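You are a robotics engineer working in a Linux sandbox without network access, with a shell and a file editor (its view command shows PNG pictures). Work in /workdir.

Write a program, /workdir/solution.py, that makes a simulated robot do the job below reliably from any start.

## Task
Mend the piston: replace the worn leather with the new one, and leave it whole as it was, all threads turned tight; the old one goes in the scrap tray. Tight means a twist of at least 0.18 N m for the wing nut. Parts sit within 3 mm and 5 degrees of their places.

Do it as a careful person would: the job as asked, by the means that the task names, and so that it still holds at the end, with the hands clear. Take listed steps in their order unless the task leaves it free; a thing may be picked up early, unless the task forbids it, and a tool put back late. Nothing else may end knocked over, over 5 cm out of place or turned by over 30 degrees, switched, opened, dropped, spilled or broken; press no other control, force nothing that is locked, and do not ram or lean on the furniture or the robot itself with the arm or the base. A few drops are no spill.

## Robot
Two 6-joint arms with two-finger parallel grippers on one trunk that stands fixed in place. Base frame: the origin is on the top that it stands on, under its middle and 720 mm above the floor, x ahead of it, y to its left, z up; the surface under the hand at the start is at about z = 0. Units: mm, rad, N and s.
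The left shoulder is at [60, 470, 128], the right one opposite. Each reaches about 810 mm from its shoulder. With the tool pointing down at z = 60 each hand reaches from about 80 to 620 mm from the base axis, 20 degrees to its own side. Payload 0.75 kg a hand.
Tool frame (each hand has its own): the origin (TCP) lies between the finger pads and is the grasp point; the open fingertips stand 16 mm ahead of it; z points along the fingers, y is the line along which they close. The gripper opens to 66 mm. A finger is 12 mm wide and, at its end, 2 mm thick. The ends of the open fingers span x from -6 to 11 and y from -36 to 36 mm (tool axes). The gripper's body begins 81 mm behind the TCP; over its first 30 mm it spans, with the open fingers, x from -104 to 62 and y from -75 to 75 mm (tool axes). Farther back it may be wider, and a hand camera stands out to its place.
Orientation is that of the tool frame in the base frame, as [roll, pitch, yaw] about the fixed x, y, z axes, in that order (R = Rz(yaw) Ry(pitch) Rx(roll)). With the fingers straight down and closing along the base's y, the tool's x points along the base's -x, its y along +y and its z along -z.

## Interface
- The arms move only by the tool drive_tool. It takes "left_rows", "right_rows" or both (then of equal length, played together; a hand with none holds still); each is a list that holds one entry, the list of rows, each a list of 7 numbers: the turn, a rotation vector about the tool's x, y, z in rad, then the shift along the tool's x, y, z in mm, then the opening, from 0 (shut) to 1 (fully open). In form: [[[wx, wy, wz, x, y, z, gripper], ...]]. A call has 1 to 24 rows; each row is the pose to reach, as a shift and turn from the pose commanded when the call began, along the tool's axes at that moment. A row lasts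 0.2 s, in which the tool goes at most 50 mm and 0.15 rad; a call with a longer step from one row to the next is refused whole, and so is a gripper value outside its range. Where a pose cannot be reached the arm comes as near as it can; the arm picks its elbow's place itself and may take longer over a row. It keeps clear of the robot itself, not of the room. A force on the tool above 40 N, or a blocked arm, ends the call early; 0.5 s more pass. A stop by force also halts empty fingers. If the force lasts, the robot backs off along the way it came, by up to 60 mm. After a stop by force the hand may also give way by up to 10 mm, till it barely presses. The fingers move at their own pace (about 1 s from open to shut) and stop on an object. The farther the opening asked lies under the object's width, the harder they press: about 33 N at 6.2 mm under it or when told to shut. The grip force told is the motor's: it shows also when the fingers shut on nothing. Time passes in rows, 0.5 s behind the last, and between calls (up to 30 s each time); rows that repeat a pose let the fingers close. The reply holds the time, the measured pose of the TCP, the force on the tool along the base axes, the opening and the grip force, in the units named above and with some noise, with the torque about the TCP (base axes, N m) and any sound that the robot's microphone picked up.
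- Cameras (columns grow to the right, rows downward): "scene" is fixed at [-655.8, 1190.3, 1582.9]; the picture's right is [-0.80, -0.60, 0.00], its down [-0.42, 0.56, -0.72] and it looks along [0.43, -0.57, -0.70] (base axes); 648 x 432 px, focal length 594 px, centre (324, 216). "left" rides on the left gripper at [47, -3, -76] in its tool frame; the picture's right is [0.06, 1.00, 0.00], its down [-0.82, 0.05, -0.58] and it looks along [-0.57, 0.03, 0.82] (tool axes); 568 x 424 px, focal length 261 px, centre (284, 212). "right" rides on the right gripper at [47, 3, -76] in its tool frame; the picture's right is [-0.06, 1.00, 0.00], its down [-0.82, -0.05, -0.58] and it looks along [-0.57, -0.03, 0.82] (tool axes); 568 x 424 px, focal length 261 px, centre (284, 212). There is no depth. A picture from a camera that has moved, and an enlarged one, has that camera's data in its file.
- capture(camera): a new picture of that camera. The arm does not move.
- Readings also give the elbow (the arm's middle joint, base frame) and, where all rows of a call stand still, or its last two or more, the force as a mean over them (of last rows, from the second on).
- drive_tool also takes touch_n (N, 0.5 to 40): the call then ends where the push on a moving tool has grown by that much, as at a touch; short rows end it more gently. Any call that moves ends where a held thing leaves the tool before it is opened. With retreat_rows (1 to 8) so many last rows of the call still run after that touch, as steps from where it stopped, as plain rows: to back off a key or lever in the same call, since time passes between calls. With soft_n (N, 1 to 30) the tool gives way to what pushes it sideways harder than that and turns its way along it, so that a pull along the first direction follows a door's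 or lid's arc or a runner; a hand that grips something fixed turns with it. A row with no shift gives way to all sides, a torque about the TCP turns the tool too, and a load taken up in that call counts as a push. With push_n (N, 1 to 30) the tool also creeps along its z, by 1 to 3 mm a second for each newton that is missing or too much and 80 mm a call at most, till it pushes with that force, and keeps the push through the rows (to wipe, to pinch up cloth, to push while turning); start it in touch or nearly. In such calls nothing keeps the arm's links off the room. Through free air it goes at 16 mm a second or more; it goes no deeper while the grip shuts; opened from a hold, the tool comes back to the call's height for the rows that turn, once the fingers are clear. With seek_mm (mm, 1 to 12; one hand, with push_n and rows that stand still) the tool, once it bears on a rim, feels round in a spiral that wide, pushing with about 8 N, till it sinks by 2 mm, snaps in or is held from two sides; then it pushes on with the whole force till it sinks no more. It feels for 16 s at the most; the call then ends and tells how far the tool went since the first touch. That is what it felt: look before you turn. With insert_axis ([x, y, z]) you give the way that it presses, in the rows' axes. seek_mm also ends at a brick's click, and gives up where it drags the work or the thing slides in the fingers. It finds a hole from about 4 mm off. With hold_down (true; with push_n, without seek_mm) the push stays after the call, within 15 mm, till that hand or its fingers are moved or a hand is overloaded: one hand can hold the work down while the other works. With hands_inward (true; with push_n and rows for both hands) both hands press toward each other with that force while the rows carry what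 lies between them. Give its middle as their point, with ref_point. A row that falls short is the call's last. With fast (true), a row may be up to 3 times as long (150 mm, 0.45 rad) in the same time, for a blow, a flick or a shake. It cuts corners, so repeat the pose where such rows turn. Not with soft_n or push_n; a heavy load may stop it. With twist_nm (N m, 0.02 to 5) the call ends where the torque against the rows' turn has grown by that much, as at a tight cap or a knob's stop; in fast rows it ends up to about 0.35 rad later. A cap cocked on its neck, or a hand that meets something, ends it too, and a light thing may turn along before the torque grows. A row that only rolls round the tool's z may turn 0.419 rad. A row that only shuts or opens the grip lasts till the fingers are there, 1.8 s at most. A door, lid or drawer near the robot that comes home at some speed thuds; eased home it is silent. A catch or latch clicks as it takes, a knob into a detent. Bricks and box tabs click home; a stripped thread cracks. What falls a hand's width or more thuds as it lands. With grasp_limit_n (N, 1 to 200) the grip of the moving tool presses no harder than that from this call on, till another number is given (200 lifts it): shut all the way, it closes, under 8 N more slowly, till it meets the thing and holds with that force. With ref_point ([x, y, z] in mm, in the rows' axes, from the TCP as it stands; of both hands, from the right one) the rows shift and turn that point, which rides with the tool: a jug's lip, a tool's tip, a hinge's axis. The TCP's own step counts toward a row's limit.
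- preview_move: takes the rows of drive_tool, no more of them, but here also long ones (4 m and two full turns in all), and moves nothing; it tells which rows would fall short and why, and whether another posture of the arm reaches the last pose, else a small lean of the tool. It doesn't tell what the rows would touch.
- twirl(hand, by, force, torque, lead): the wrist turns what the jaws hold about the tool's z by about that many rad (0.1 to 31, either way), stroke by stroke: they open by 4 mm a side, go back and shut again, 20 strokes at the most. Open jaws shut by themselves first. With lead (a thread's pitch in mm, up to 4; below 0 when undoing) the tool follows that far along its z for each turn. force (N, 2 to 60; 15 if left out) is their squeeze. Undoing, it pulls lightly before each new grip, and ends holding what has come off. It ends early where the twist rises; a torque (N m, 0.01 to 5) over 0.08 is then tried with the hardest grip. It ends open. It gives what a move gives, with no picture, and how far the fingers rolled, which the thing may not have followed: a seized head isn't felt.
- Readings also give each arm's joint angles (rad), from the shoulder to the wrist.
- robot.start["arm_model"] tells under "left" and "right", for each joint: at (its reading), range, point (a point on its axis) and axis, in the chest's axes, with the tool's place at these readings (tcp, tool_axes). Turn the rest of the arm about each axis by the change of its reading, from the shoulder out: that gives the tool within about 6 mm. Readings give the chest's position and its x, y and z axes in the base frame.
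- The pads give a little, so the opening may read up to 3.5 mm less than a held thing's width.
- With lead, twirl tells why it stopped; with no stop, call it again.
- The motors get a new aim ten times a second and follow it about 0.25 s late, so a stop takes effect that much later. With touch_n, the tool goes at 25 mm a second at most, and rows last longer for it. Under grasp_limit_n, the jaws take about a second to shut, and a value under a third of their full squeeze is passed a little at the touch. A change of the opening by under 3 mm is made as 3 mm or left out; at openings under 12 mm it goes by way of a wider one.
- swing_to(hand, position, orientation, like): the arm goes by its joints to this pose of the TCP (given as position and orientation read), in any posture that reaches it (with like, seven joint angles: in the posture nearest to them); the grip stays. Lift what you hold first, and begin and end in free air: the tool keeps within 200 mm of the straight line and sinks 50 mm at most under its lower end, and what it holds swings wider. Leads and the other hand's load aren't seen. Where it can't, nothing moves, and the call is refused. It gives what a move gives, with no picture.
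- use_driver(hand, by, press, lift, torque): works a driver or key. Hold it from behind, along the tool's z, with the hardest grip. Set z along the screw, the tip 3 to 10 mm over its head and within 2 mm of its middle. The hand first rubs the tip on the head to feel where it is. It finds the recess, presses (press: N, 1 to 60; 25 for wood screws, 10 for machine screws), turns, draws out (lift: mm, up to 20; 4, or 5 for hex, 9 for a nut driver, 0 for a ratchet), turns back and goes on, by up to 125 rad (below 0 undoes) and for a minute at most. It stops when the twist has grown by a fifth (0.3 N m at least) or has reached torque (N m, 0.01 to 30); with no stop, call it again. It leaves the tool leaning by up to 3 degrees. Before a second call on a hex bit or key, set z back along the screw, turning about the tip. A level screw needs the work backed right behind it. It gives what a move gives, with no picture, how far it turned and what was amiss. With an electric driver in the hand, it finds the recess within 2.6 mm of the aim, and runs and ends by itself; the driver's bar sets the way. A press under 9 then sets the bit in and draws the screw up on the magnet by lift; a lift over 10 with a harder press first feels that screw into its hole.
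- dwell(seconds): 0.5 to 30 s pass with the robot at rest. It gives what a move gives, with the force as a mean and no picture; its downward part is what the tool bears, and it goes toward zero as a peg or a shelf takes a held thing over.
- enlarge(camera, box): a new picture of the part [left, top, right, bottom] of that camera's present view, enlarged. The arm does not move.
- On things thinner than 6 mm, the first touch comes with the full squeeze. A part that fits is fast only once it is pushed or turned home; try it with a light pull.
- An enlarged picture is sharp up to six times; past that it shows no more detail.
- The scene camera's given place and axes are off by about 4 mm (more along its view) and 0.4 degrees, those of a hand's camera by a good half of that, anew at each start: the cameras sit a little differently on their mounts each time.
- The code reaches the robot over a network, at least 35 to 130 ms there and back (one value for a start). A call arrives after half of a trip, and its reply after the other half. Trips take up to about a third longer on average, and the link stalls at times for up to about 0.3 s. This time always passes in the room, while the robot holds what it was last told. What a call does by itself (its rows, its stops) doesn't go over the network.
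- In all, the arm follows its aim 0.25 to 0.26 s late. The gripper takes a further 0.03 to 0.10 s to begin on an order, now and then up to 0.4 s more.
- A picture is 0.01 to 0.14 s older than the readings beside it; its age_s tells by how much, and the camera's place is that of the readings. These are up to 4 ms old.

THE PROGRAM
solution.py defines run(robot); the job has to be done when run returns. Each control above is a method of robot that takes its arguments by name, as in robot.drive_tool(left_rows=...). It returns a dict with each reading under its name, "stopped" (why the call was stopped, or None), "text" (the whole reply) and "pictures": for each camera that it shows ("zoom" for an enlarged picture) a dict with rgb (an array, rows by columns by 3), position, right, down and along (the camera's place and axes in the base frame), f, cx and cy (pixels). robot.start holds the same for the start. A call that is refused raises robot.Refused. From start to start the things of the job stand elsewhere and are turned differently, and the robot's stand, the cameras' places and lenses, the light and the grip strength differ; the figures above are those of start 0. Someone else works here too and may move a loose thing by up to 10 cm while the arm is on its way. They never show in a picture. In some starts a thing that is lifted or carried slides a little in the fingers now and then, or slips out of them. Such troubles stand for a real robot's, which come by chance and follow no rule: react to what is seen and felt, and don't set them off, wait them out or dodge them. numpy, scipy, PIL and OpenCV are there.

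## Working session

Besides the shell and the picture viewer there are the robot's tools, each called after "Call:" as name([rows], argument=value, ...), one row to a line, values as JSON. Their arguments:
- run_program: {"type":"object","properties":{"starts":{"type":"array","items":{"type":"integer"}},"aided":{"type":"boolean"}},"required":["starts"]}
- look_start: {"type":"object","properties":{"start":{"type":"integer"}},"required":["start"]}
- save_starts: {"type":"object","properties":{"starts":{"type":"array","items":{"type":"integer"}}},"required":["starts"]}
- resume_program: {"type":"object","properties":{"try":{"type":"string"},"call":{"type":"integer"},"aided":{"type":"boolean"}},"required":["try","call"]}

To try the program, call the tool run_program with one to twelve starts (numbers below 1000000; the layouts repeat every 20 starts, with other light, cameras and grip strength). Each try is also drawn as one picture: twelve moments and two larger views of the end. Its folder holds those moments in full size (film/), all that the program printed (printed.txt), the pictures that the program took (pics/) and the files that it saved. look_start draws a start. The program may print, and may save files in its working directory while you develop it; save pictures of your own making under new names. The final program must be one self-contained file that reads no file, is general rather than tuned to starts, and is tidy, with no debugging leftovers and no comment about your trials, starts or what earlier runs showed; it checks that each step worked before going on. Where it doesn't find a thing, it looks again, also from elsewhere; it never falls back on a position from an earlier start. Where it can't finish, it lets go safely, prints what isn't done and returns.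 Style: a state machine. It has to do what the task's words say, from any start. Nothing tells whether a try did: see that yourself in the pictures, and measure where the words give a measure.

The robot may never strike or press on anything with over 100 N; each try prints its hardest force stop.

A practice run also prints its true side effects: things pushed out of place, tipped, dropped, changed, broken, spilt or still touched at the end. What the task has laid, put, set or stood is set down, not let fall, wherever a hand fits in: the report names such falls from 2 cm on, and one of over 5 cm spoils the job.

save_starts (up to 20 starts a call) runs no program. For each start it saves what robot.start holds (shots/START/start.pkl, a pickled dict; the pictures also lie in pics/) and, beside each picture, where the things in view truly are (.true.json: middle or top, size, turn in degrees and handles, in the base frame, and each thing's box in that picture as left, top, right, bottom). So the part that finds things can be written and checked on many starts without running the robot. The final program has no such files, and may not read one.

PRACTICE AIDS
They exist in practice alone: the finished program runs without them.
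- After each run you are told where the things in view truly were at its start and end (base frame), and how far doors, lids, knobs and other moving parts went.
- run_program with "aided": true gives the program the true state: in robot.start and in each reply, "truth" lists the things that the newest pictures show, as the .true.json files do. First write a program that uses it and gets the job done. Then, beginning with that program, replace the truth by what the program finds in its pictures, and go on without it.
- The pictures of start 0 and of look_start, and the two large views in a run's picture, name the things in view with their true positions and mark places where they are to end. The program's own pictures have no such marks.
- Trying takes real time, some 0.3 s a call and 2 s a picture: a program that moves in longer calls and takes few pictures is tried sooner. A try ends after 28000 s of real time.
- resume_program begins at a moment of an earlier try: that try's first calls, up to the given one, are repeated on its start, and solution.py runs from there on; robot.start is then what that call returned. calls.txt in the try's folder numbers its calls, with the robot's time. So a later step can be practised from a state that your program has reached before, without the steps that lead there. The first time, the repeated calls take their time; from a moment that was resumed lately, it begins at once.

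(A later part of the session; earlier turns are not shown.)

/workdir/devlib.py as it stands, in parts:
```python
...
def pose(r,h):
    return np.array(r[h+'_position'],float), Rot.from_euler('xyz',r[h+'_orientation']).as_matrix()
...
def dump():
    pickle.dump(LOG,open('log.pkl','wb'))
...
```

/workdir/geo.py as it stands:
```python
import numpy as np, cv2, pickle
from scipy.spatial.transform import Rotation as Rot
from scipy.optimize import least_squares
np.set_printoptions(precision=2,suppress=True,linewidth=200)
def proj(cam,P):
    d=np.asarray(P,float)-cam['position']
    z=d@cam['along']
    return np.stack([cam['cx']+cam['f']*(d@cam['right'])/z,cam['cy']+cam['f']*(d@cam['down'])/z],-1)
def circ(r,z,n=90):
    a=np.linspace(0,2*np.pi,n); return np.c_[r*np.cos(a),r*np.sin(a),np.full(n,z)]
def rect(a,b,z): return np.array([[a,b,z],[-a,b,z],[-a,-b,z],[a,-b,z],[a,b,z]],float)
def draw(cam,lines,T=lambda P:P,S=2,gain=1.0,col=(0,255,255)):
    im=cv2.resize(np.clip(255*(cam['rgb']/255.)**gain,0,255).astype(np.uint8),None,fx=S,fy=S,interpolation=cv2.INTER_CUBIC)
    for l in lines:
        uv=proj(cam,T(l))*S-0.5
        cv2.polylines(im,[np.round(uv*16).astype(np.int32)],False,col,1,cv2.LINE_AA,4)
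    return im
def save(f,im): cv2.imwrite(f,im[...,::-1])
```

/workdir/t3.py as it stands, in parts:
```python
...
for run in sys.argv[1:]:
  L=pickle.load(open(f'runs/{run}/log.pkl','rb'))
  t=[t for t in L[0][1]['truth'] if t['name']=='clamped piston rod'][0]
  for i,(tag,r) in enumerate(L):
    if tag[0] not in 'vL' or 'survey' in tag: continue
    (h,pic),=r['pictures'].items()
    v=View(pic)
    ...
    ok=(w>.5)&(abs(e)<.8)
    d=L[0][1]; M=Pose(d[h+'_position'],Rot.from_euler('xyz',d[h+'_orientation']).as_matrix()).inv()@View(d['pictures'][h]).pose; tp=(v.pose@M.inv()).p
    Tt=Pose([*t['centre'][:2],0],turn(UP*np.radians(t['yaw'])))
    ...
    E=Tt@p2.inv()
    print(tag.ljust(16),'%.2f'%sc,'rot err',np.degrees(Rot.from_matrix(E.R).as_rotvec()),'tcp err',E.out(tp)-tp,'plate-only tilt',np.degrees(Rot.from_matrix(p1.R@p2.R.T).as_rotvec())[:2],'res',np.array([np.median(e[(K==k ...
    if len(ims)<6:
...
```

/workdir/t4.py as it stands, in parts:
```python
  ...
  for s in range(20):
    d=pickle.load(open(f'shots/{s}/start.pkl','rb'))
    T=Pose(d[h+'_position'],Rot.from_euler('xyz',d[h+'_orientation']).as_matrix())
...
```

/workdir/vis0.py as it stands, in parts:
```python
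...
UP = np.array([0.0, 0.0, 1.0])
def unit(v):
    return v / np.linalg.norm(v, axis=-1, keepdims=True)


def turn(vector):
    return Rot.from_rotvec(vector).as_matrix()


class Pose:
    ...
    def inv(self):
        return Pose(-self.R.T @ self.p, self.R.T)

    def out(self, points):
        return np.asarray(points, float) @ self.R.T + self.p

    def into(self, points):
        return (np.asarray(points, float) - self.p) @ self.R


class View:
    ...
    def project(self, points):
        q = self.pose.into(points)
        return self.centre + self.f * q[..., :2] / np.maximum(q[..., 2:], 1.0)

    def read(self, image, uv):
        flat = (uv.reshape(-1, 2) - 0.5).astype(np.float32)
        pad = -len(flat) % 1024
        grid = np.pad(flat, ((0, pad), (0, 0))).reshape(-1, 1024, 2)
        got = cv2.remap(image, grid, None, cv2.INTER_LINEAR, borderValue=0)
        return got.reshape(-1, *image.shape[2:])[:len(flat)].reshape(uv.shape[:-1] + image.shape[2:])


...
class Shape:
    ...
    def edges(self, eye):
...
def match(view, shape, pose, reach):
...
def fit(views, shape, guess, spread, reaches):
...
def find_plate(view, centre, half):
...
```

View /workdir/tmp/a.png

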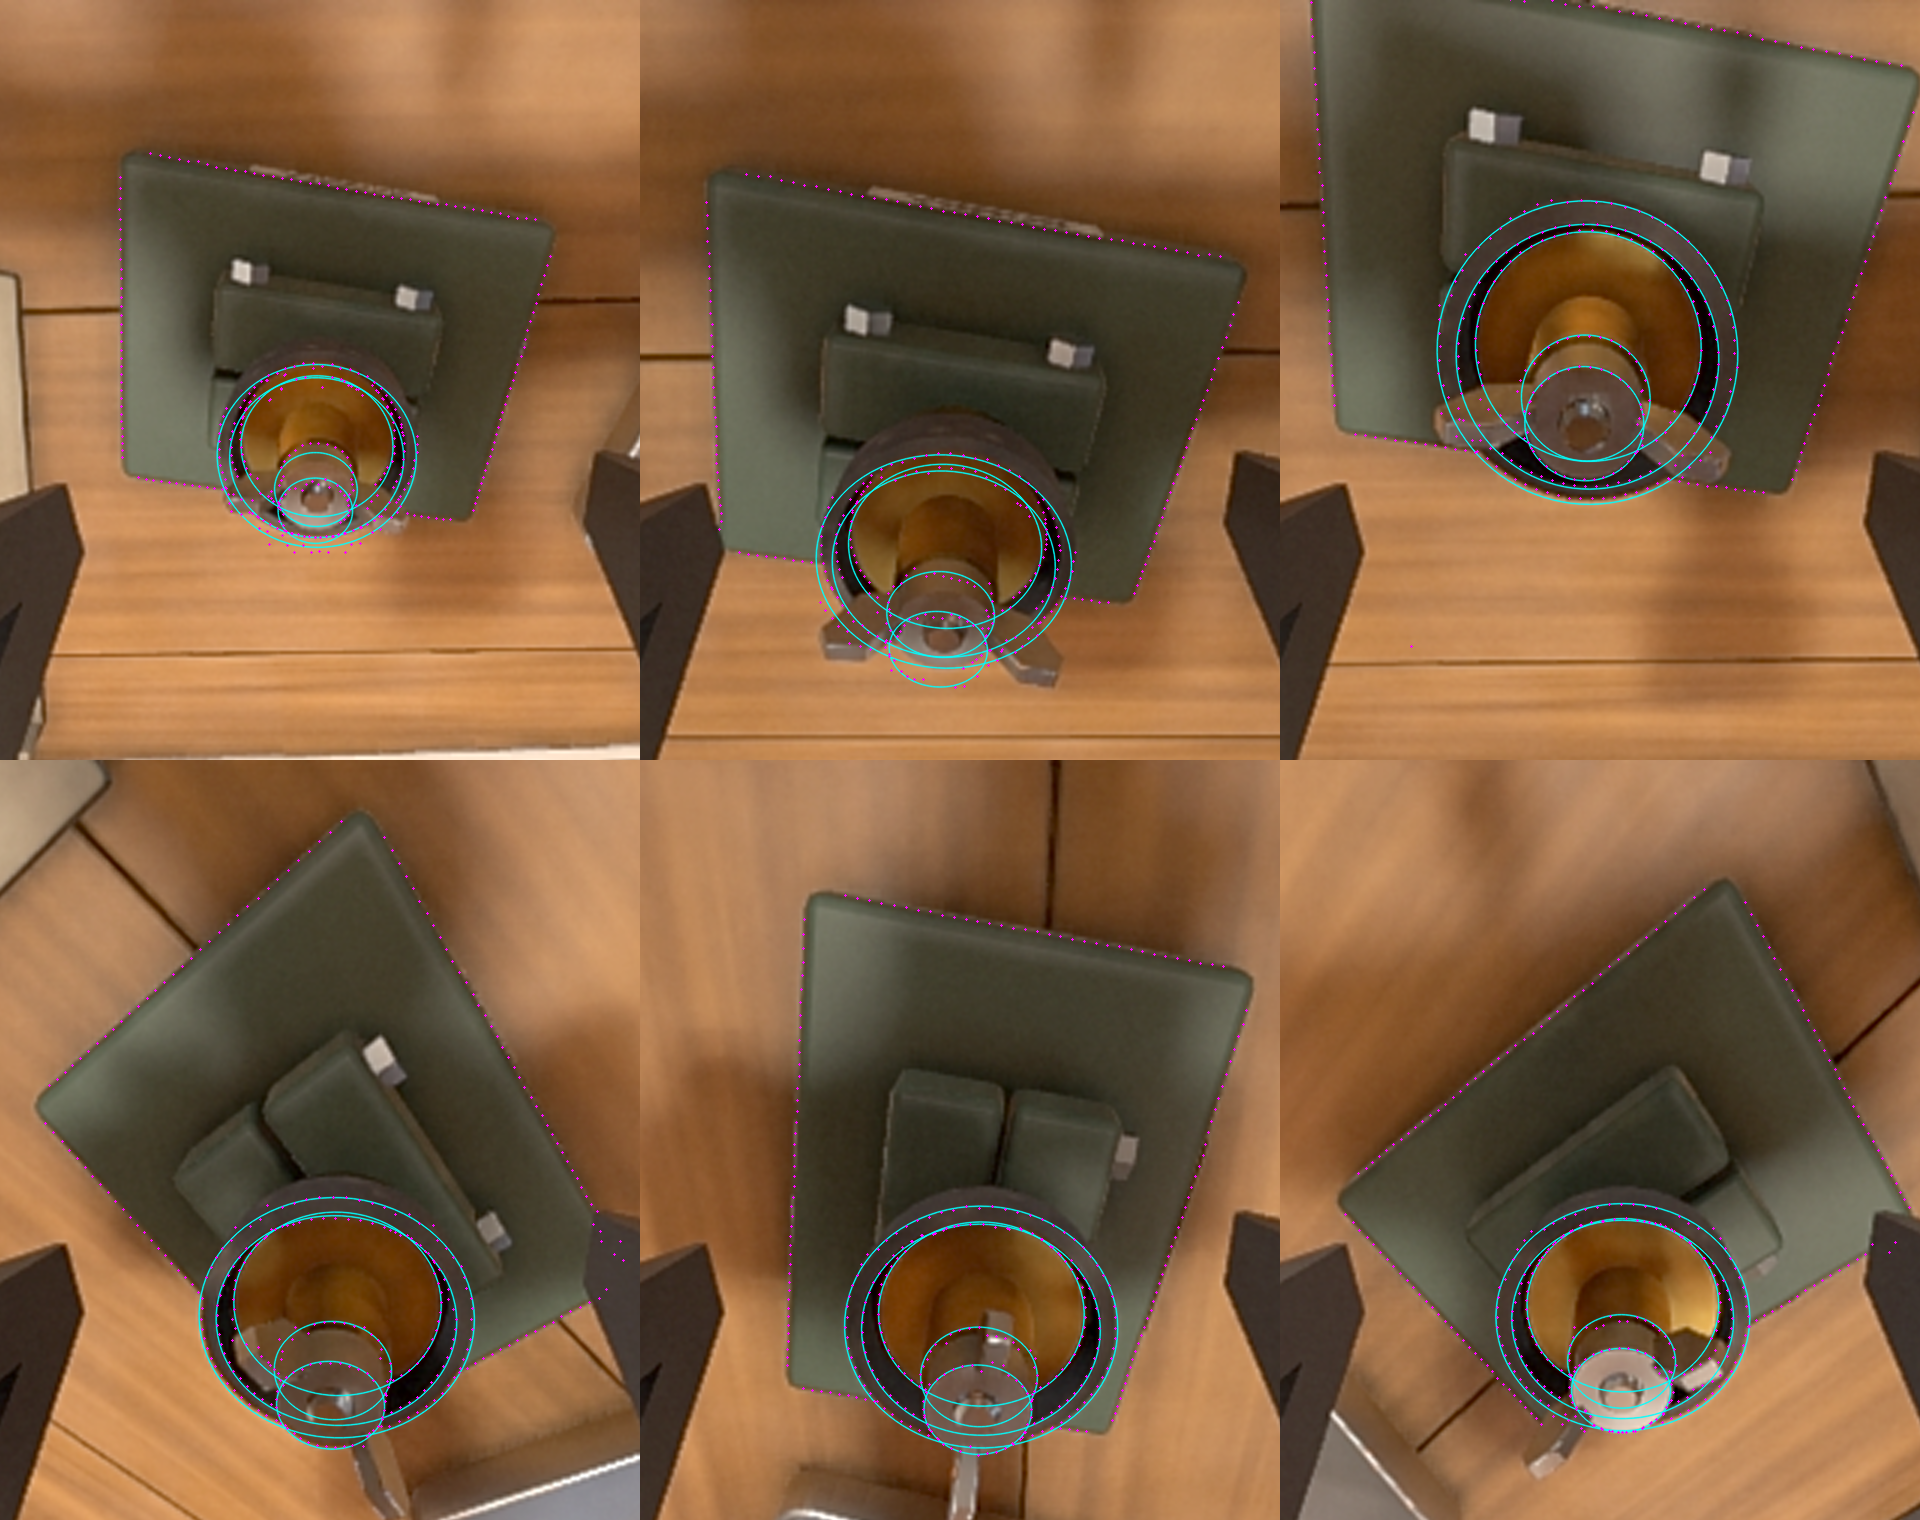

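```bash
cd /workdir; cat >> vis0.py <<'EOF'


def tensor(view, blur):
    g = cv2.GaussianBlur(view.log, (0, 0), blur) if blur > 0.3 else view.log
    gx, gy = (cv2.Sobel(g, cv2.CV_32F, *d, scale=0.125 * (0.7 + blur)) for d in ((1, 0), (0, 1)))
    return np.stack([(gx * gx).sum(2), (gx * gy).sum(2), (gy * gy).sum(2)], -1) * view.free[..., None]


def edge_score(view, field, points, tangents):
    uv = view.project(points)
    t = unit(view.project(points + 0.1 * tangents) - uv + 1e-9)
    xx, xy, yy = np.moveaxis(view.read(field, uv), -1, 0)
    across = xx * t[..., 1] ** 2 - 2 * xy * t[..., 0] * t[..., 1] + yy * t[..., 0] ** 2
    along = xx + yy - across
    return ((across - along) / (across + along + 0.04 ** 2)).mean(-1)


def grid(half, step):
    s = np.arange(-half, half + step / 2, step)
    return np.stack(np.meshgrid(s, s, [0.0]), -1).reshape(-1, 3)


def search_lean(view, shape, pose):
    P, T, K = shape.edges(pose.into(view.pose.p))
    P, T = P[K >= 0], T[K >= 0]
    leans = np.radians(grid(4, 0.25))
    cand = P + np.cross(leans[:, None], P - 8 * UP)
    score = edge_score(view, tensor(view, 0.5), pose.out(cand), T @ pose.R.T)
    R = turn(leans[score.argmax()])
    return pose @ Pose(8 * UP - R @ UP * 8, R), score.max()
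EOF
cat > t5.py <<'EOF'
from geo import *
from vis0 import *
import vis0,sys
SOL=[(0,22,55,70),(24.5,28,70,88),(0,28,70,74),(0,22,74,80),(0,11,80,104),(0,9.5,104,115)]
plate=Shape(solids=SOL,plate=True)
RINGS=[(28,88),(24.5,88),(22,80),(9.5,115),(11,104)]
data=[]
for run in ['003_start1','003_start9','003_start13']:
  L=pickle.load(open(f'runs/{run}/log.pkl','rb'))
  t=[t for t in L[0][1]['truth'] if t['name']=='clamped piston rod'][0]
  for i,(tag,r) in enumerate(L):
    if tag[0] not in 'vL' or 'survey' in tag: continue
    (h,pic),=r['pictures'].items()
    v=View(pic)
    sc,g=find_plate(v,t['centre'],40)
    p1,_=fit([v],plate,g,[20,20,20,.1,.1,.1],[10,6,4,3,2])
    full=Shape(RINGS,SOL,True)
    p1,s=search_lean(v,full,p1)
    p2,(e,w,K,fr)=fit([v],full,p1,[20,20,20,.1,.1,.1],[1.5,1.5,1.2])
    ok=(w>.5)&(abs(e)<.8)
    d=L[0][1]; M=Pose(d[h+'_position'],Rot.from_euler('xyz',d[h+'_orientation']).as_matrix()).inv()@View(d['pictures'][h]).pose; tp=(v.pose@M.inv()).p
    Tt=Pose([*t['centre'][:2],0],turn(UP*np.radians(t['yaw'])))
    if Tt.R[:,0]@p2.R[:,0]<0: Tt=Pose(Tt.p,Tt.R@turn(UP*np.pi))
    E=Tt@p2.inv()
    print(tag.ljust(16),'%.2f'%s,'rot err',np.degrees(Rot.from_matrix(E.R).as_rotvec()),'tcp err',E.out(tp)-tp,'%.2f %.2f'%(ok.mean(),e[ok].std()))
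    data.append((v,p2))
    if L[i+1][0]=='zoom':
        z=View(L[i+1][1]['pictures']['zoom']); p3,(e,w,K,fr)=fit([z],full,p2,[2,2,2,.01,.01,.01],[1.5,1,.8,.6]); ok=(w>.5)&(abs(e)<.8)
        print('      zoom',np.array([np.median(e[(K==k)&ok]) for k in range(-1,5)]),p2.into(p3.out([0,0,110]))-[0,0,110],np.degrees(Rot.from_matrix(p3.R@p2.R.T).as_rotvec()))
# plate residuals against view direction
rows=[]
for v,p in data:
    J,e,w,K,fr,uv=match(v,full,p,2); P,T,K=full.edges(p.into(v.pose.p)); eye=p.into(v.pose.p)
    for Pi,Ti,ei,wi,u in zip(P[K<0],T[K<0],e[K<0],w[K<0],uv[K<0]):
        if wi<.5: continue
        n=np.cross(Ti,UP); d=Pi-eye
        rows.append((np.degrees(np.arctan2(d@n,-d[2])),ei,abs(n[0]),u[1]))
rows=np.array(rows)
for a in range(-40,50,5):
    m=(rows[:,0]>a)&(rows[:,0]<=a+5)
    if m.sum()>10: print(a,m.sum(),'%.2f %.2f'%(np.median(rows[m,1]),np.std(rows[m,1])))
EOF
python3 t5.py 2>&1 | grep -v -i warn
```

```text
v0_40_220_0      0.66 rot err [-0.08 -1.34  2.04] tcp err [ 1.38  3.75 -1.31] 0.81 0.35
      zoom [ 0.06 -0.28 -0.05  0.03 -0.05 -0.15] [-0.11  0.15  0.51] [0.08 0.27 0.1 ]
v0_40_165_0      0.63 rot err [ 0.01 -0.94  2.23] tcp err [ 1.09  4.31 -0.84] 0.81 0.33
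      zoom [ 0.28 -0.2   0.02 -0.03 -0.11 -0.16] [-0.02  0.12  0.07] [ 0.2   0.33 -0.06]
v0_0_165_0       0.61 rot err [-0.39 -1.92  2.29] tcp err [ 0.07  3.63 -3.17] 0.82 0.26
      zoom [ 0.09 -0.26 -0.08 -0.04 -0.11 -0.07] [ 0.06 -0.01 -0.18] [-0.03 -0.05  0.02]
v45_40_165_0     0.69 rot err [-0.64 -1.63  2.4 ] tcp err [ 1.4   4.71 -1.91] 0.87 0.31
v90_40_165_0     0.77 rot err [-1.01 -1.94  2.37] tcp err [ 0.87  5.43 -1.76] 0.91 0.31
      zoom [ 0.1  -0.28 -0.04  0.02 -0.07 -0.08] [-0.04 -0.06 -0.  ] [0.11 0.01 0.  ]
v135_40_165_0    0.75 rot err [-1.01 -2.63  2.42] tcp err [-0.49  6.15 -2.14] 0.88 0.30
v90_40_165_0     0.75 rot err [-1.09 -1.97  2.38] tcp err [ 0.75  5.42 -1.27] 0.89 0.29
      zoom [ 0.1  -0.27 -0.04  0.   -0.06 -0.06] [-0.12 -0.02  0.06] [ 0.08 -0.01 -0.02]
v0_40_165_0      0.61 rot err [-0.06 -1.    2.27] tcp err [ 1.07  3.91 -1.04] 0.82 0.33
      zoom [ 0.23 -0.21 -0.04  0.02 -0.13 -0.08] [-0.01  0.19  0.3 ] [ 0.13  0.36 -0.09]
v-45_40_165_0    0.73 rot err [ 0.33 -1.35  1.99] tcp err [ 0.13  3.59 -1.94] 0.89 0.29
v-85_40_165_0    0.71 rot err [ 0.34 -2.16  1.98] tcp err [-1.45  3.89 -1.72] 0.89 0.31
v0_40_165_0      0.61 rot err [-0.07 -0.86  2.34] tcp err [ 0.68  4.15 -0.9 ] 0.79 0.33
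      zoom [ 0.06 -0.1   0.07  0.01 -0.09 -0.11] [-0.02  0.01 -0.09] [ 0.21  0.27 -0.01]
v0_10_165_0.3    0.65 rot err [ 0.06 -1.87  1.97] tcp err [ 0.03  3.09 -4.92] 0.91 0.28
      zoom [ 0.06 -0.32 -0.11 -0.01 -0.03 -0.05] [-0.02 -0.11 -0.01] [0.   0.02 0.04]
v60_60_130_-0.5  0.52 rot err [-1.66 -2.04  2.88] tcp err [-0.83  7.56  0.02] 0.69 0.33
      zoom [ 0.03 -0.05  0.07 -0.55  0.13 -0.17] [ 0.15  0.05 -0.15] [ 0.09 -0.03 -0.04]
L0_40_165_0      0.60 rot err [-0.21 -1.14 -1.61] tcp err [ 0.65 -2.73  2.45] 0.76 0.30
L-60_40_165_0    0.72 rot err [ 0.38 -1.95 -1.75] tcp err [ 2.89 -4.57  1.25] 0.85 0.30
L-60_0_140_0     0.71 rot err [ 0.17 -2.26 -1.74] tcp err [ 1.64 -3.88  0.72] 0.86 0.30
Traceback (most recent call last):
  File "/workdir/t5.py", line 27, in <module>
    if L[i+1][0]=='zoom':
       ~^^^^^
IndexError: list index out of range
```

```bash
cd /workdir; sed -i "s/if L\[i+1\]\[0\]=='zoom':/if i+1<len(L) and L[i+1][0]=='zoom':/" t5.py; python3 t5.py 2>&1 | grep -v -i warn | grep -v zoom | tail -48 | cut -c1-110
cat > t6.py <<'EOF'
from geo import *
from vis0 import *
# straightness of the longest plank line
for run in ['003_start1','003_start9','003_start13']:
  L=pickle.load(open(f'runs/{run}/log.pkl','rb'))
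  for tag,r in L:
    if tag in('g1','Lsurvey'):
        (h,pic),=r['pictures'].items()
        g=cv2.cvtColor(pic['rgb'],cv2.COLOR_RGB2GRAY)
        segs=cv2.createLineSegmentDetector().detect(g)[0][:,0]
        l=np.hypot(segs[:,0]-segs[:,2],segs[:,1]-segs[:,3]); v=View(pic); out=[]
        for s in segs[np.argsort(-l)[:6]]:
            a,b=s[:2]+.5,s[2:]+.5; t=unit(b-a); n=np.array([-t[1],t[0]]); k=np.linspace(.05,.95,60); o=np.arange(-2,2.01,.25)
            pr=v.read(g.astype(np.float32),(a+k[:,None]*(b-a))[:,None]+o[:,None]*n); gr=np.abs(np.diff(pr,axis=1))**2; c=(gr*(o[1:]-.125)).sum(1)/gr.sum(1)
            out.append((int(np.linalg.norm(b-a)),int(n@(a-v.centre)),round(np.polyfit(k*2-1,c,2)[0],2)))
        print(run,tag,out)
EOF
python3 t6.py | sed 's/np.float64//g'
```

```text
v60_60_130_-0.5  0.52 rot err [-1.66 -2.04  2.88] tcp err [-0.83  7.56  0.02] 0.69 0.33
L0_40_165_0      0.60 rot err [-0.21 -1.14 -1.61] tcp err [ 0.65 -2.73  2.45] 0.76 0.30
L-60_40_165_0    0.72 rot err [ 0.38 -1.95 -1.75] tcp err [ 2.89 -4.57  1.25] 0.85 0.30
L-60_0_140_0     0.71 rot err [ 0.17 -2.26 -1.74] tcp err [ 1.64 -3.88  0.72] 0.86 0.30
v0_40_220_0      0.66 rot err [2.13 2.28 1.5 ] tcp err [ 2.28  3.38 -0.22] 0.83 0.34
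v0_40_165_0      0.66 rot err [2.3  2.28 1.03] tcp err [0.7  3.9  0.01] 0.85 0.31
v0_0_165_0       0.62 rot err [2.06 1.65 1.27] tcp err [ 0.77  3.95 -2.14] 0.88 0.31
v45_40_165_0     0.71 rot err [1.5  1.97 1.13] tcp err [-0.    8.16 -1.45] 0.86 0.31
v90_40_165_0     0.68 rot err [1.15 1.49 1.08] tcp err [-3.07 10.02 -1.72] 0.91 0.32
v135_40_165_0    0.70 rot err [1.18 0.63 1.2 ] tcp err [-6.6   9.52 -1.77] 0.88 0.28
v90_40_165_0     0.70 rot err [1.13 1.43 1.1 ] tcp err [-3.05 10.19 -1.74] 0.94 0.33
v0_40_165_0      0.65 rot err [2.08 2.4  1.13] tcp err [0.5  4.18 0.48] 0.84 0.32
v-45_40_165_0    0.63 rot err [2.61 2.04 1.26] tcp err [-0.66  1.05  0.05] 0.89 0.33
v-85_40_165_0    0.77 rot err [2.63 1.19 1.39] tcp err [-3.68 -0.48 -1.13] 0.93 0.32
v0_40_165_0      0.62 rot err [2.06 2.59 1.14] tcp err [0.4  4.33 0.25] 0.80 0.29
v0_10_165_0.3    0.71 rot err [2.66 1.42 0.8 ] tcp err [ 0.15  4.42 -2.07] 0.89 0.31
v60_60_130_-0.5  0.57 rot err [0.08 1.94 0.01] tcp err [-1.59  9.32  4.06] 0.69 0.30
L0_40_165_0      0.62 rot err [ 2.35 -0.81 -1.09] tcp err [6.76 4.75 2.06] 0.80 0.32
L-60_40_165_0    0.78 rot err [ 2.99 -1.11 -1.28] tcp err [6.45 6.17 1.6 ] 0.87 0.32
L-60_0_140_0     0.76 rot err [ 2.81 -1.35 -1.15] tcp err [5.46 6.52 0.71] 0.88 0.31
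v0_40_220_0      0.60 rot err [-1.65  0.31 -0.25] tcp err [ 6.39 -1.67 -1.03] 0.83 0.33
v0_40_165_0      0.58 rot err [-1.63  0.21  0.14] tcp err [ 5.31 -1.45 -1.05] 0.81 0.30
v0_0_165_0       0.71 rot err [-1.61 -0.01 -0.03] tcp err [ 4.35 -1.27 -2.5 ] 0.89 0.27
v45_40_165_0     0.60 rot err [-2.03  0.24 -0.02] tcp err [ 3.84 -0.86 -1.03] 0.84 0.29
v90_40_165_0     0.71 rot err [-2.57 -0.34  0.12] tcp err [ 2.17 -0.95 -1.58] 0.94 0.33
v135_40_165_0    0.76 rot err [-2.55 -0.96  0.01] tcp err [ 0.45 -1.56 -1.74] 0.92 0.33
v90_40_165_0     0.69 rot err [-2.6  -0.39  0.17] tcp err [ 2.11 -0.89 -1.49] 0.91 0.34
v0_40_165_0      0.59 rot err [-1.66  0.24  0.07] tcp err [ 5.1  -1.4  -0.96] 0.83 0.32
v-45_40_165_0    0.72 rot err [-0.95 -0.12 -0.05] tcp err [ 5.36 -3.07 -1.38] 0.92 0.33
v-85_40_165_0    0.76 rot err [-0.79 -0.49 -0.24] tcp err [ 4.23 -4.44 -1.32] 0.93 0.34
v0_40_165_0      0.60 rot err [-1.58  0.22  0.16] tcp err [ 5.03 -1.95 -1.36] 0.81 0.33
v0_10_165_0.3    0.73 rot err [-1.93  0.03  0.32] tcp err [ 2.96 -1.62 -2.97] 0.91 0.30
v60_60_130_-0.5  0.60 rot err [-1.99  1.48  1.4 ] tcp err [ 2.71 -1.22 -0.47] 0.72 0.37
L0_40_165_0      0.59 rot err [-1.03 -1.22 -2.13] tcp err [-2.13 -5.74 -5.06] 0.74 0.33
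L-60_40_165_0    0.68 rot err [-0.32 -1.31 -2.37] tcp err [-1.86 -6.44 -5.34] 0.88 0.33
L-60_0_140_0     0.72 rot err [-0.63 -1.56 -1.98] tcp err [-2.49 -6.07 -5.61] 0.83 0.34
-15 35 -0.18 0.41
-10 628 -0.10 0.40
-5 740 -0.02 0.22
0 568 0.06 0.25
5 714 0.13 0.37
10 553 0.12 0.42
15 803 0.18 0.33
20 926 0.17 0.31
25 492 0.02 0.55
30 369 0.03 0.51
40 25 -0.29 0.26
45 21 2.23 0.20
003_start1 g1 [(200, -121, (-0.11)), (200, 118, (-0.22)), (188, 83, (-0.13)), (176, -76, (-0.04)), (170, -80, (0.14)), (158, 9, (0.02))]
003_start1 Lsurvey [(213, 92, (0.14)), (186, -3, (-0.25)), (185, 1, (0.13)), (178, 30, (-0.11)), (171, -85, (-0.04)), (122, -29, (-0.02))]
003_start9 g1 [(189, 57, (-0.13)), (177, 13, (-0.02)), (171, -152, (-0.04)), (166, 71, (0.13)), (165, -7, (-0.06)), (162, 90, (-0.01))]
003_start9 Lsurvey [(219, 98, (0.04)), (205, 23, (-0.06)), (179, -144, (-0.16)), (165, 46, (-0.39)), (165, -49, (0.17)), (140, -171, (0.05))]
003_start13 g1 [(235, 105, (0.12)), (200, 56, (0.03)), (198, -58, (-0.07)), (188, 11, (-0.12)), (178, 62, (-0.19)), (170, 48, (-2.0))]
003_start13 Lsurvey [(441, -162, (0.05)), (433, 159, (0.05)), (231, 100, (0.01)), (199, 31, (-0.08)), (166, -143, (-0.06)), (136, 92, (0.28))]
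```

```bash
cd /workdir; cat > t7.py <<'EOF'
from geo import *
from vis0 import *
L=pickle.load(open('runs/003_start1/log.pkl','rb')); d=L[0][1]; h='right'
M=Pose(d[h+'_position'],Rot.from_euler('xyz',d[h+'_orientation']).as_matrix()).inv()@View(d['pictures'][h]).pose
ims=[]
for tag,r in L:
    if tag in('g1','g0.4'):
        im=draw(r['pictures'][h],[],S=2,gain=.5)
        for u in range(0,568,20):
            cv2.line(im,(2*u,280),(2*u,290),(0,255,255)); 
            if u%40==0: cv2.putText(im,str(u),(2*u-10,276),0,.4,(0,255,255))
        for v in range(140,424,20): cv2.line(im,(560,2*v),(570,2*v),(0,0,255)); cv2.putText(im,str(v),(572,2*v+4),0,.4,(0,0,255))
        ims.append(im[260:])
save('tmp/a.png',np.vstack(ims))
for uv,y in [((198,161),-33),((204,184),-33),((128,415),-33),((375,151),33),((372,173),33),((478,412),33)]:
    ray=M.R@np.r_[(np.array(uv)-[284,212])/260.6,1]; print(uv,M.p+ray*(y-M.p[1])/ray[1])
EOF
python3 t7.py
```

```text
(198, 161) [  8.19 -33.    15.33]
(204, 184) [ -1.53 -33.    15.17]
(128, 415) [-13.99 -33.   -56.34]
(375, 151) [ 7.74 33.   16.59]
(372, 173) [-1.14 33.   16.27]
(478, 412) [-11.39  33.   -57.82]
```

View /workdir/tmp/a.png

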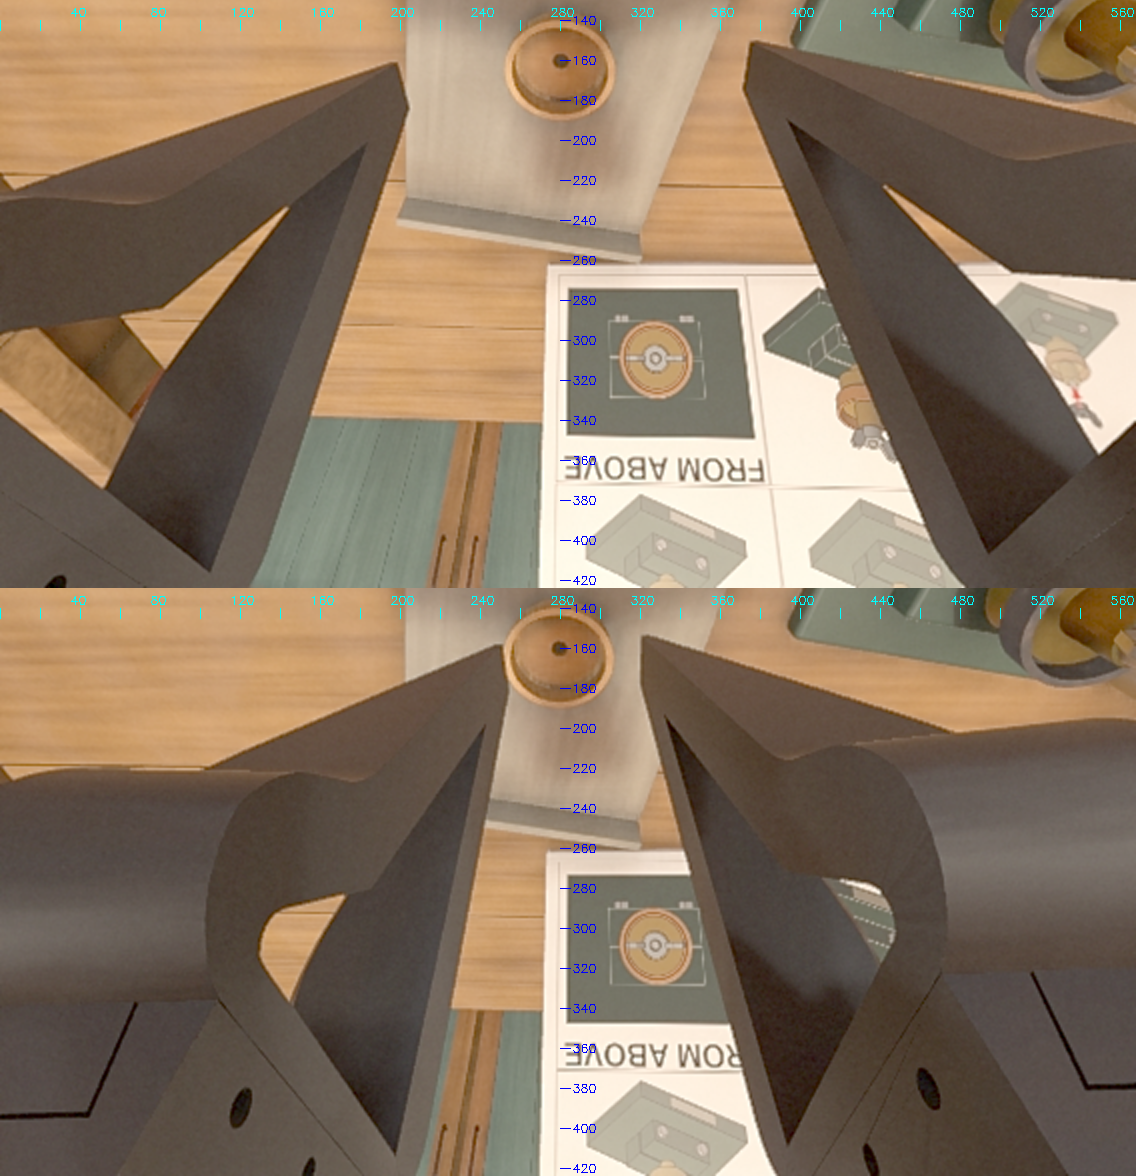

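```bash
cd /workdir; cat > t8.py <<'EOF'
from geo import *
from vis0 import *
from scipy.sparse import lil_matrix
def lines(m,w):
    xa,xb,za,zb,xc,xd,yd,xe,ye,y0=m
    out=[]
    for s in(-1,1):
        h=w/2+y0
        out+= [(np.array([xa,s*h,za]),np.array([xb,s*h,zb]),s),(np.array([xb,s*h,zb]),np.array([xc,s*h,-35]),s),(np.array([xe,s*(h+ye),-10]),np.array([xd,s*(h+yd),za]),s)]
    return out
m0=np.array([8,-1.4,16,16,-10,8,1.5,14,16,0.])
obs=[] # (group, view(tool frame), width)
def toolview(d,h,pic):
    M=Pose(d[h+'_position'],Rot.from_euler('xyz',d[h+'_orientation']).as_matrix()).inv()@View(d['pictures'][h]).pose
    v=View(pic); v.pose=M; return v
names=[]
for s in range(20):
    d=pickle.load(open(f'shots/{s}/start.pkl','rb'))
    for h in('left','right'):
        names.append((s,h)); obs.append((len(names)-1,toolview(d,h,d['pictures'][h]),66.))
for s in (1,9,13):
    L=pickle.load(open(f'runs/003_start{s}/log.pkl','rb'))
    for tag,r in L:
        w={'g1':66,'g0.7':46,'g0.4':26,'g0.2':13}.get(tag)
        if w: obs.append((names.index((s,'right')),toolview(L[0][1],'right',r['pictures']['right']),w))
def extract(v,w,m,off,span):
    res=[]
    for i,(a,b,s) in enumerate(lines(m,w)):
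        k=np.linspace(.15,.85,8) if i%3==0 else np.linspace(.06,.94,25)
        ua,ub=v.project(a+off),v.project(b+off); t=unit(ub-ua); n=np.array([t[1],-t[0]])*-s
        o=np.arange(-span,span+.1,.25); uv=ua+k[:,None]*(ub-ua)
        lum=v.rgb.sum(2); pr=v.read(lum,uv[:,None]+o[:,None]*n); g=pr[:,4:]-pr[:,:-4]; rel=g/(pr[:,4:]+pr[:,:-4]+30)
        j=g.argmax(1); ok=rel[np.arange(len(j)),j]>.08
        res.append((uv+o[2:-2][j][:,None]*n)[ok])
    return res
m=m0.copy(); offs=np.zeros((40,3)); rots=np.zeros((40,3))
for span in (14,6,3):
    pts=[extract(v,w,m,offs[g],span) for g,v,w in obs]
    def f(x):
        m=x[:10]; o=x[10:130].reshape(-1,3); R=x[130:].reshape(-1,3); out=[]
        for (g,v,w),pp in zip(obs,pts):
            Rg=turn(R[g]*.004)
            for (a,b,s),p in zip(lines(m,w),pp):
                ua,ub=v.project(Rg@a+o[g]),v.project(Rg@b+o[g]); t=unit(ub-ua); out.append((p-ua)@[t[1],-t[0]])
        out+= [o.ravel()*.15,R.ravel()*.4]
        return np.concatenate(out)
    x0=np.r_[m,offs.ravel(),rots.ravel()]
    n=len(f(x0)); S=lil_matrix((n,250),dtype=int); i=0
    for (g,v,w),pp in zip(obs,pts):
        k=sum(len(p) for p in pp); S[i:i+k,:10]=1; S[i:i+k,10+3*g:13+3*g]=1; S[i:i+k,130+3*g:133+3*g]=1; i+=k
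    for j in range(240): S[i+j,10+j]=1
    r=least_squares(f,x0,loss='soft_l1',f_scale=.5,jac_sparsity=S,max_nfev=40,tr_options=dict(atol=1e-10,btol=1e-10,maxiter=2000))
    m=r.x[:10]; offs=r.x[10:130].reshape(-1,3); rots=r.x[130:].reshape(-1,3)
    print(span,m,np.median(abs(r.fun)))
print(offs.mean(0),offs.std(0),rots.std(0)*.23)
for (s,h),o,R in zip(names,offs,rots):
    if s in(1,9,13,0,2): print(s,h,o,R*.23)
EOF
python3 t8.py
```

```text
14 [  7.77  -3.68  20.83  20.29 -12.84   7.38  -1.21  13.92  11.13   1.41] 0.2824426737537858
6 [  7.76  -4.24  21.15  21.32 -13.57   7.1   -1.61  13.89  10.24   1.77] 0.23762346099535644
3 [  7.75  -3.91  20.52  20.76 -13.24   7.19  -1.07  13.89  10.37   1.58] 0.211142302203675
[ 0.04  0.07 -0.1 ] [1.88 1.55 2.12] [0.41 0.24 0.28]
0 left [-2.38  1.45 -0.89] [-0.61 -0.24  0.  ]
0 right [-0.43  2.19  2.09] [-0.02 -0.04 -0.11]
1 left [-0.32 -3.12  1.92] [ 0.06 -0.13  0.19]
1 right [-0.62 -0.13  0.49] [ 0.01 -0.31 -0.27]
2 left [-0.44 -2.39  1.37] [ 0.28 -0.18  0.23]
2 right [ 0.69 -0.56  0.43] [ 0.61 -0.06  0.31]
9 left [-2.48  0.52  0.67] [-0.87 -0.13 -0.05]
9 right [ 3.84  0.7  -3.77] [ 0.01 -0.11  0.03]
13 left [-0.33 -1.04 -2.8 ] [-0.37  0.2  -0.02]
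13 right [ 0.34 -2.01 -1.16] [ 0.08 -0.43 -0.2 ]
```

```bash
cd /workdir; python3 - <<'EOF'
s=open('t8.py').read()
s=s.replace("xa,xb,za,zb,xc,xd,yd,xe,ye,y0=m","xa,xb,za,yc,xc,xd,yd,xe,ye,y0=m; zb=za").replace("np.array([xc,s*h,-35])","np.array([xc,s*(h+yc),-35])").replace("m0=np.array([8,-1.4,16,16,-10,8,1.5,14,16,0.])","m0=np.array([8,-3,17,1,-12,8,0,14,11,0.])")
s+="""
for (g,v,w),pp in zip(obs,pts):
    if names[g] in((1,'right'),(9,'right')):
        Rg=turn(rots[g]*.004); out=[]
        for (a,b,s),p in zip(lines(m,w),pp):
            ua,ub=v.project(Rg@a+offs[g]),v.project(Rg@b+offs[g]); t=unit(ub-ua); out.append(np.median((p-ua)@[t[1],-t[0]]))
        print(names[g],w,np.array(out))
pickle.dump((names,offs,rots,m),open('tmp/fing.pkl','wb'))
"""
open('t8.py','w').write(s)
EOF
python3 t8.py
```

```text
14 [  8.    -1.56  16.13   4.95 -19.69   8.37   1.67  13.71  12.88  -0.06] 0.23343267403135115
6 [  8.    -1.44  15.95   5.23 -20.15   8.33   1.95  13.59  13.18  -0.1 ] 0.19698229821751484
3 [  8.    -1.44  15.86   5.24 -20.14   8.33   1.99  13.55  13.21  -0.12] 0.18834194148503025
[ 0.05  0.07 -0.07] [1.9  1.57 2.15] [0.2  0.16 0.34]
0 left [-2.36  1.58 -0.86] [ 0.01 -0.04  0.27]
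0 right [-0.44  2.13  2.12] [-0.22  0.   -0.2 ]
1 left [-0.3  -3.09  1.92] [ 0.15 -0.11  0.22]
1 right [-0.58 -0.14  0.34] [-0.09  0.01 -0.27]
2 left [-0.44 -2.39  1.35] [ 0.35 -0.17  0.26]
2 right [ 0.73 -0.72  0.42] [-0.02 -0.08  0.05]
9 left [-2.47  0.68  0.72] [-0.32 -0.    0.25]
9 right [ 3.89  0.72 -3.95] [-0.06 -0.07  0.07]
13 left [-0.36 -0.92 -2.7 ] [-0.01  0.12  0.12]
13 right [ 0.32 -1.96 -1.16] [-0.07 -0.15 -0.1 ]
(1, 'right') 66.0 [-0.05 -0.1   0.07  0.15 -0.13 -0.01]
(9, 'right') 66.0 [-0.05 -0.08  0.04  0.36 -0.14 -2.51]
(1, 'right') 66 [ 0.06 -0.1   0.06  0.03 -0.13 -0.02]
(1, 'right') 46 [ 0.05 -0.   -0.08  0.07 -0.01 -0.12]
(1, 'right') 26 [ 0.07 -0.19 -0.29  0.    0.02 -0.07]
(1, 'right') 13 [-0.05  0.07 -0.18 -0.03  0.1  -0.14]
(9, 'right') 66 [-0.05 -0.09  0.13  0.1  -0.13 -0.  ]
(9, 'right') 46 [-0.06  0.02 -0.12 -0.1  -0.13  0.05]
(9, 'right') 26 [-0.06  0.12 -0.24  0.18 -0.03 -0.15]
(9, 'right') 13 [ 0.04  0.12 -0.27  0.2   0.04 -0.1 ]
```

```bash
cd /workdir; cat >> vis0.py <<'EOF'


def finger_lines(width):
    out = []
    for s in (-1, 1):
        y = width / 2 - 0.1
        near, far = np.array([8.0, s * y, 15.9]), np.array([-1.45, s * y, 15.9])
        out += [(near, far, s), (far, np.array([-20.1, s * (y + 5.2), -35]), s),
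                (np.array([13.55, s * (y + 13.2), -10]), np.array([8.3, s * (y + 2), 15.9]), s)]
    return out


class Lines:
    def __init__(self, width):
        P, T = [], []
        for i, (a, b, s) in enumerate(finger_lines(width)):
            k = np.linspace(0.15, 0.85, 8) if i % 3 == 0 else np.linspace(0.06, 0.94, 20)
            P.append(a + k[:, None] * (b - a))
            T.append(np.tile(unit(b - a), (len(k), 1)))
        self.P, self.T = np.concatenate(P), np.concatenate(T)

    def edges(self, eye):
        return self.P, self.T, np.zeros(len(self.P), int)


def calibrate(view, tool):
    shape = Lines(66)
    s = np.arange(-8, 8.1, 1.0)
    cand = np.stack(np.meshgrid(s, s, s), -1).reshape(-1, 3)
    score = edge_score(view, tensor(view, 1.2), tool.out(shape.P + cand[:, None]), shape.T @ tool.R.T)
    pose, (e, w, K, fr) = fit([view], shape, tool @ Pose(cand[score.argmax()]), [5, 5, 5, .002, .002, .002], [1.5, 1, .8, .6])
    return tool.into(pose.p), score.max()
EOF
cat > t9.py <<'EOF'
from geo import *
from vis0 import *
names,offs,rots,m=pickle.load(open('tmp/fing.pkl','rb')); D=[]
for (s,h),o in zip(names,offs):
    d=pickle.load(open(f'shots/{s}/start.pkl','rb'))
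    T=Pose(d[h+'_position'],Rot.from_euler('xyz',d[h+'_orientation']).as_matrix())
    p,sc=calibrate(View(d['pictures'][h]),T); D.append(np.r_[p-o,sc])
D=np.array(D); print(D.mean(0),D.std(0),abs(D).max(0),D.min(0))
EOF
python3 t9.py
cat > devlib2.py <<'EOF'
import pickle
np.set_printoptions(precision=2,suppress=True,linewidth=200)
LOG=[]
def keep(tag,r):
    LOG.append((tag,r)); return r
def dump():
    pickle.dump(LOG,open('log.pkl','wb'))
def reading(r,h): return Pose(r[h+'_position'],Rot.from_euler('xyz',r[h+'_orientation']).as_matrix())
def down(yaw,tilt=0):
    return (Rot.from_euler('z',yaw)*Rot.from_euler('y',tilt)).as_matrix()@np.diag([-1.,1,-1])
def tr(r,*names):
    return ' '.join('%s %s y%s t%s'%(t['name'][:4],t['centre'],t['yaw'],t['tilt']) for t in r.get('truth',[]) if any(n in t['name'] for n in names))
class Arm:
    def __init__(s,robot,h):
        s.r=robot;s.h=h;s.cmd=reading(robot.start,h);s.g=1;s.last=robot.start
        v=View(robot.start['pictures'][h]); s.mount=s.cmd.inv()@v.pose
        s.off,_=calibrate(v,s.cmd); print(h,'mount',s.off)
    @property
    def pose(s): return reading(s.last,s.h)
    def view(s,pic):
        v=View(pic); v.pose.p-=v.pose.R@s.mount.R.T@s.off; return v
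    def look(s,tag=''):
        r=keep(tag,s.r.capture(camera=s.h)); s.truth=r; s.v=s.view(r['pictures'][s.h]); return s.v
    def zoom(s,P,half,tag='z'):
        u,v=s.v.project(P); H,W=424,568; hh=half*H/W
        u=np.clip(u,half,W-half); v=np.clip(v,hh,H-hh)
        return s.view(keep(tag,s.r.enlarge(camera=s.h,box=[int(u-half),int(v-hh),int(u+half),int(v+hh)]))['pictures']['zoom'])
    def show(s,r,tag=''):
        s.last=r; P=s.pose
        LOG.append(('move',dict(r,pictures={},cmd=(s.cmd.p,s.cmd.R),hand=s.h)))
        print(tag,'t',r['clock'],'p',P.p,'dp',P.p-s.cmd.p,'F',r.get(s.h+'_mean force',r[s.h+'_wrist_force']),'M',r[s.h+'_moment'],'q7',r[s.h+'_joint angles'][6],'w',r[s.h+'_gripper_width'],r[s.h+'_finger_force'],r['stopped'] or '',[l for l in r['text'].split('\n') if not l.startswith(('left','right','chest','clock'))] or '')
    def go(s,T=None,g=None,step=30,rstep=0.12,hold=2,tag='',**kw):
        T=s.cmd if T is None else T
        g=s.g if g is None else g
        D=s.cmd.inv()@T; d=D.p; w=Rot.from_matrix(D.R).as_rotvec()
        n=int(max(1,np.ceil(np.linalg.norm(d)/step),np.ceil(np.linalg.norm(w)/rstep)))
        if n+hold>24:
            s.go(s.cmd@Pose(d/2,turn(w/2)),g,step,rstep,0,tag,**kw); return s.go(T,g,step,rstep,hold,tag,**kw)
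        rows=[[*(w*k/n),*(d*k/n),g] for k in range(1,n+1)]
        rows+= [rows[-1]]*hold
        r=s.r.drive_tool(**{s.h+'_rows':[[list(map(float,x)) for x in rows]]},**kw)
        s.cmd=T;s.g=g
        s.show(r,tag)
        return r
    def rel(s,T,**kw):
        P=s.pose; return s.go(Pose(s.cmd.p+T.p-P.p,T.R@P.R.T@s.cmd.R),**kw)
    def settle(s,T,n=3,tol=.5):
        for i in range(n+1):
            if np.linalg.norm(T.p-s.pose.p)<tol: break
            s.rel(T,hold=1)
        print('   err',s.pose.p-T.p,np.degrees(Rot.from_matrix(s.pose.R@T.R.T).as_rotvec()))
    def roll(s,a,dz=0,n=None,g=None,tag='roll',**kw):
        n=n or int(np.ceil(abs(a)/.4)); g=s.g if g is None else g
        rows=[[0,0,float(a*k/n),0,0,float(dz*k/n),g] for k in range(1,n+1)]
        r=s.r.drive_tool(**{s.h+'_rows':[rows]},**kw); s.cmd=s.cmd@Pose([0,0,dz],turn(UP*a)); s.g=g; s.show(r,tag); return r
SOL=[(0,22,55,70),(24.5,28,70,88),(0,28,70,74),(0,22,74,80),(0,11,80,104),(0,9.5,104,115)]
RINGS=[(27.8,88),(24.5,88),(22,80),(9.5,115),(11,104)]
def see_stand(A,c,rings=RINGS,sol=SOL):
    v=A.look('stand'); sc,g=find_plate(v,c,40)
    p1,_=fit([v],Shape(solids=sol,plate=True),g,[20,20,20,.1,.1,.1],[10,6,4,3,2])
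    full=Shape(rings,sol,True)
    p1,s=search_lean(v,full,p1)
    p2,_=fit([v],full,p1,[20,20,20,.1,.1,.1],[1.5,1.5,1.2])
    z=A.zoom(p2.out([0,0,95]),90)
    p3,(e,w,K,fr)=fit([v,z],full,p2,[2,2,2,.01,.01,.01],[1.2,1,.8,.6])
    print('stand',sc,s,p3.out([0,0,118]),p3.R[:,2],((w>.5)&(abs(e)<.8)).mean())
    return p3
def on(S,z,yaw,x=0):
    """tool pose on the axis of S, fingers down, at a yaw about that axis (0: as the base's x)"""
    zz=S.R[:,2]; ax=np.cross(UP,zz); L=turn(ax*np.arcsin(np.linalg.norm(ax))/max(np.linalg.norm(ax),1e-9))
    return Pose(S.out([0,0,z]),L@down(yaw))@Pose([-x,0,0])
EOF
cat > exp.py <<'EOF'
def run(robot):
  try:
    T={t['name']:t for t in robot.start['truth']}
    c=np.array(T['clamped piston rod']['centre']); c[2]=0
    R=Arm(robot,'right');L=Arm(robot,'left')
    keep('start',robot.start)
    L.go(Pose([200,300,276],down(0)))
    R.go(Pose(c+[-25,0,220],down(0))); R.go(Pose(c+[-25,0,170],down(0)))
    S=see_stand(R,c)
    wing=np.arctan2(S.R[1,0],S.R[0,0]); yaw=(wing-np.pi/2+np.pi/2+.3)%np.pi-np.pi/2-.3
    print('yaw',yaw)
    R.settle(on(S,160,yaw,8),1)
    S=see_stand(R,c)
    R.settle(on(S,145,yaw),1)
    R.settle(on(S,126,yaw))
    R.look('pre'); R.zoom(S.out([0,0,115]),110)
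    R.go(g=0,tag='shut'); R.look('held'); R.zoom(S.out([0,0,115]),110)
    for i in range(4):
        R.roll(-.1,n=2); 
    R.look('a'); print(tr(R.truth,'wing'))
    for i in range(4):
        R.roll(.1,n=2); 
    R.look('a'); print(tr(R.truth,'wing'))
    for by in (-3.14,-6.28):
        r=robot.twirl(hand='right',by=by,force=30,lead=-1.25); R.show(r,'twirl'); R.look('tw'); print(tr(R.truth,'wing'))
  finally: dump()
EOF
cat vis0.py devlib2.py exp.py > solution.py
```

```text
[ 0.14  0.06 -0.79  0.94] [0.29 0.37 0.96 0.03] [1.89 2.11 6.54 0.98] [-0.17 -0.25 -6.54  0.87]
```

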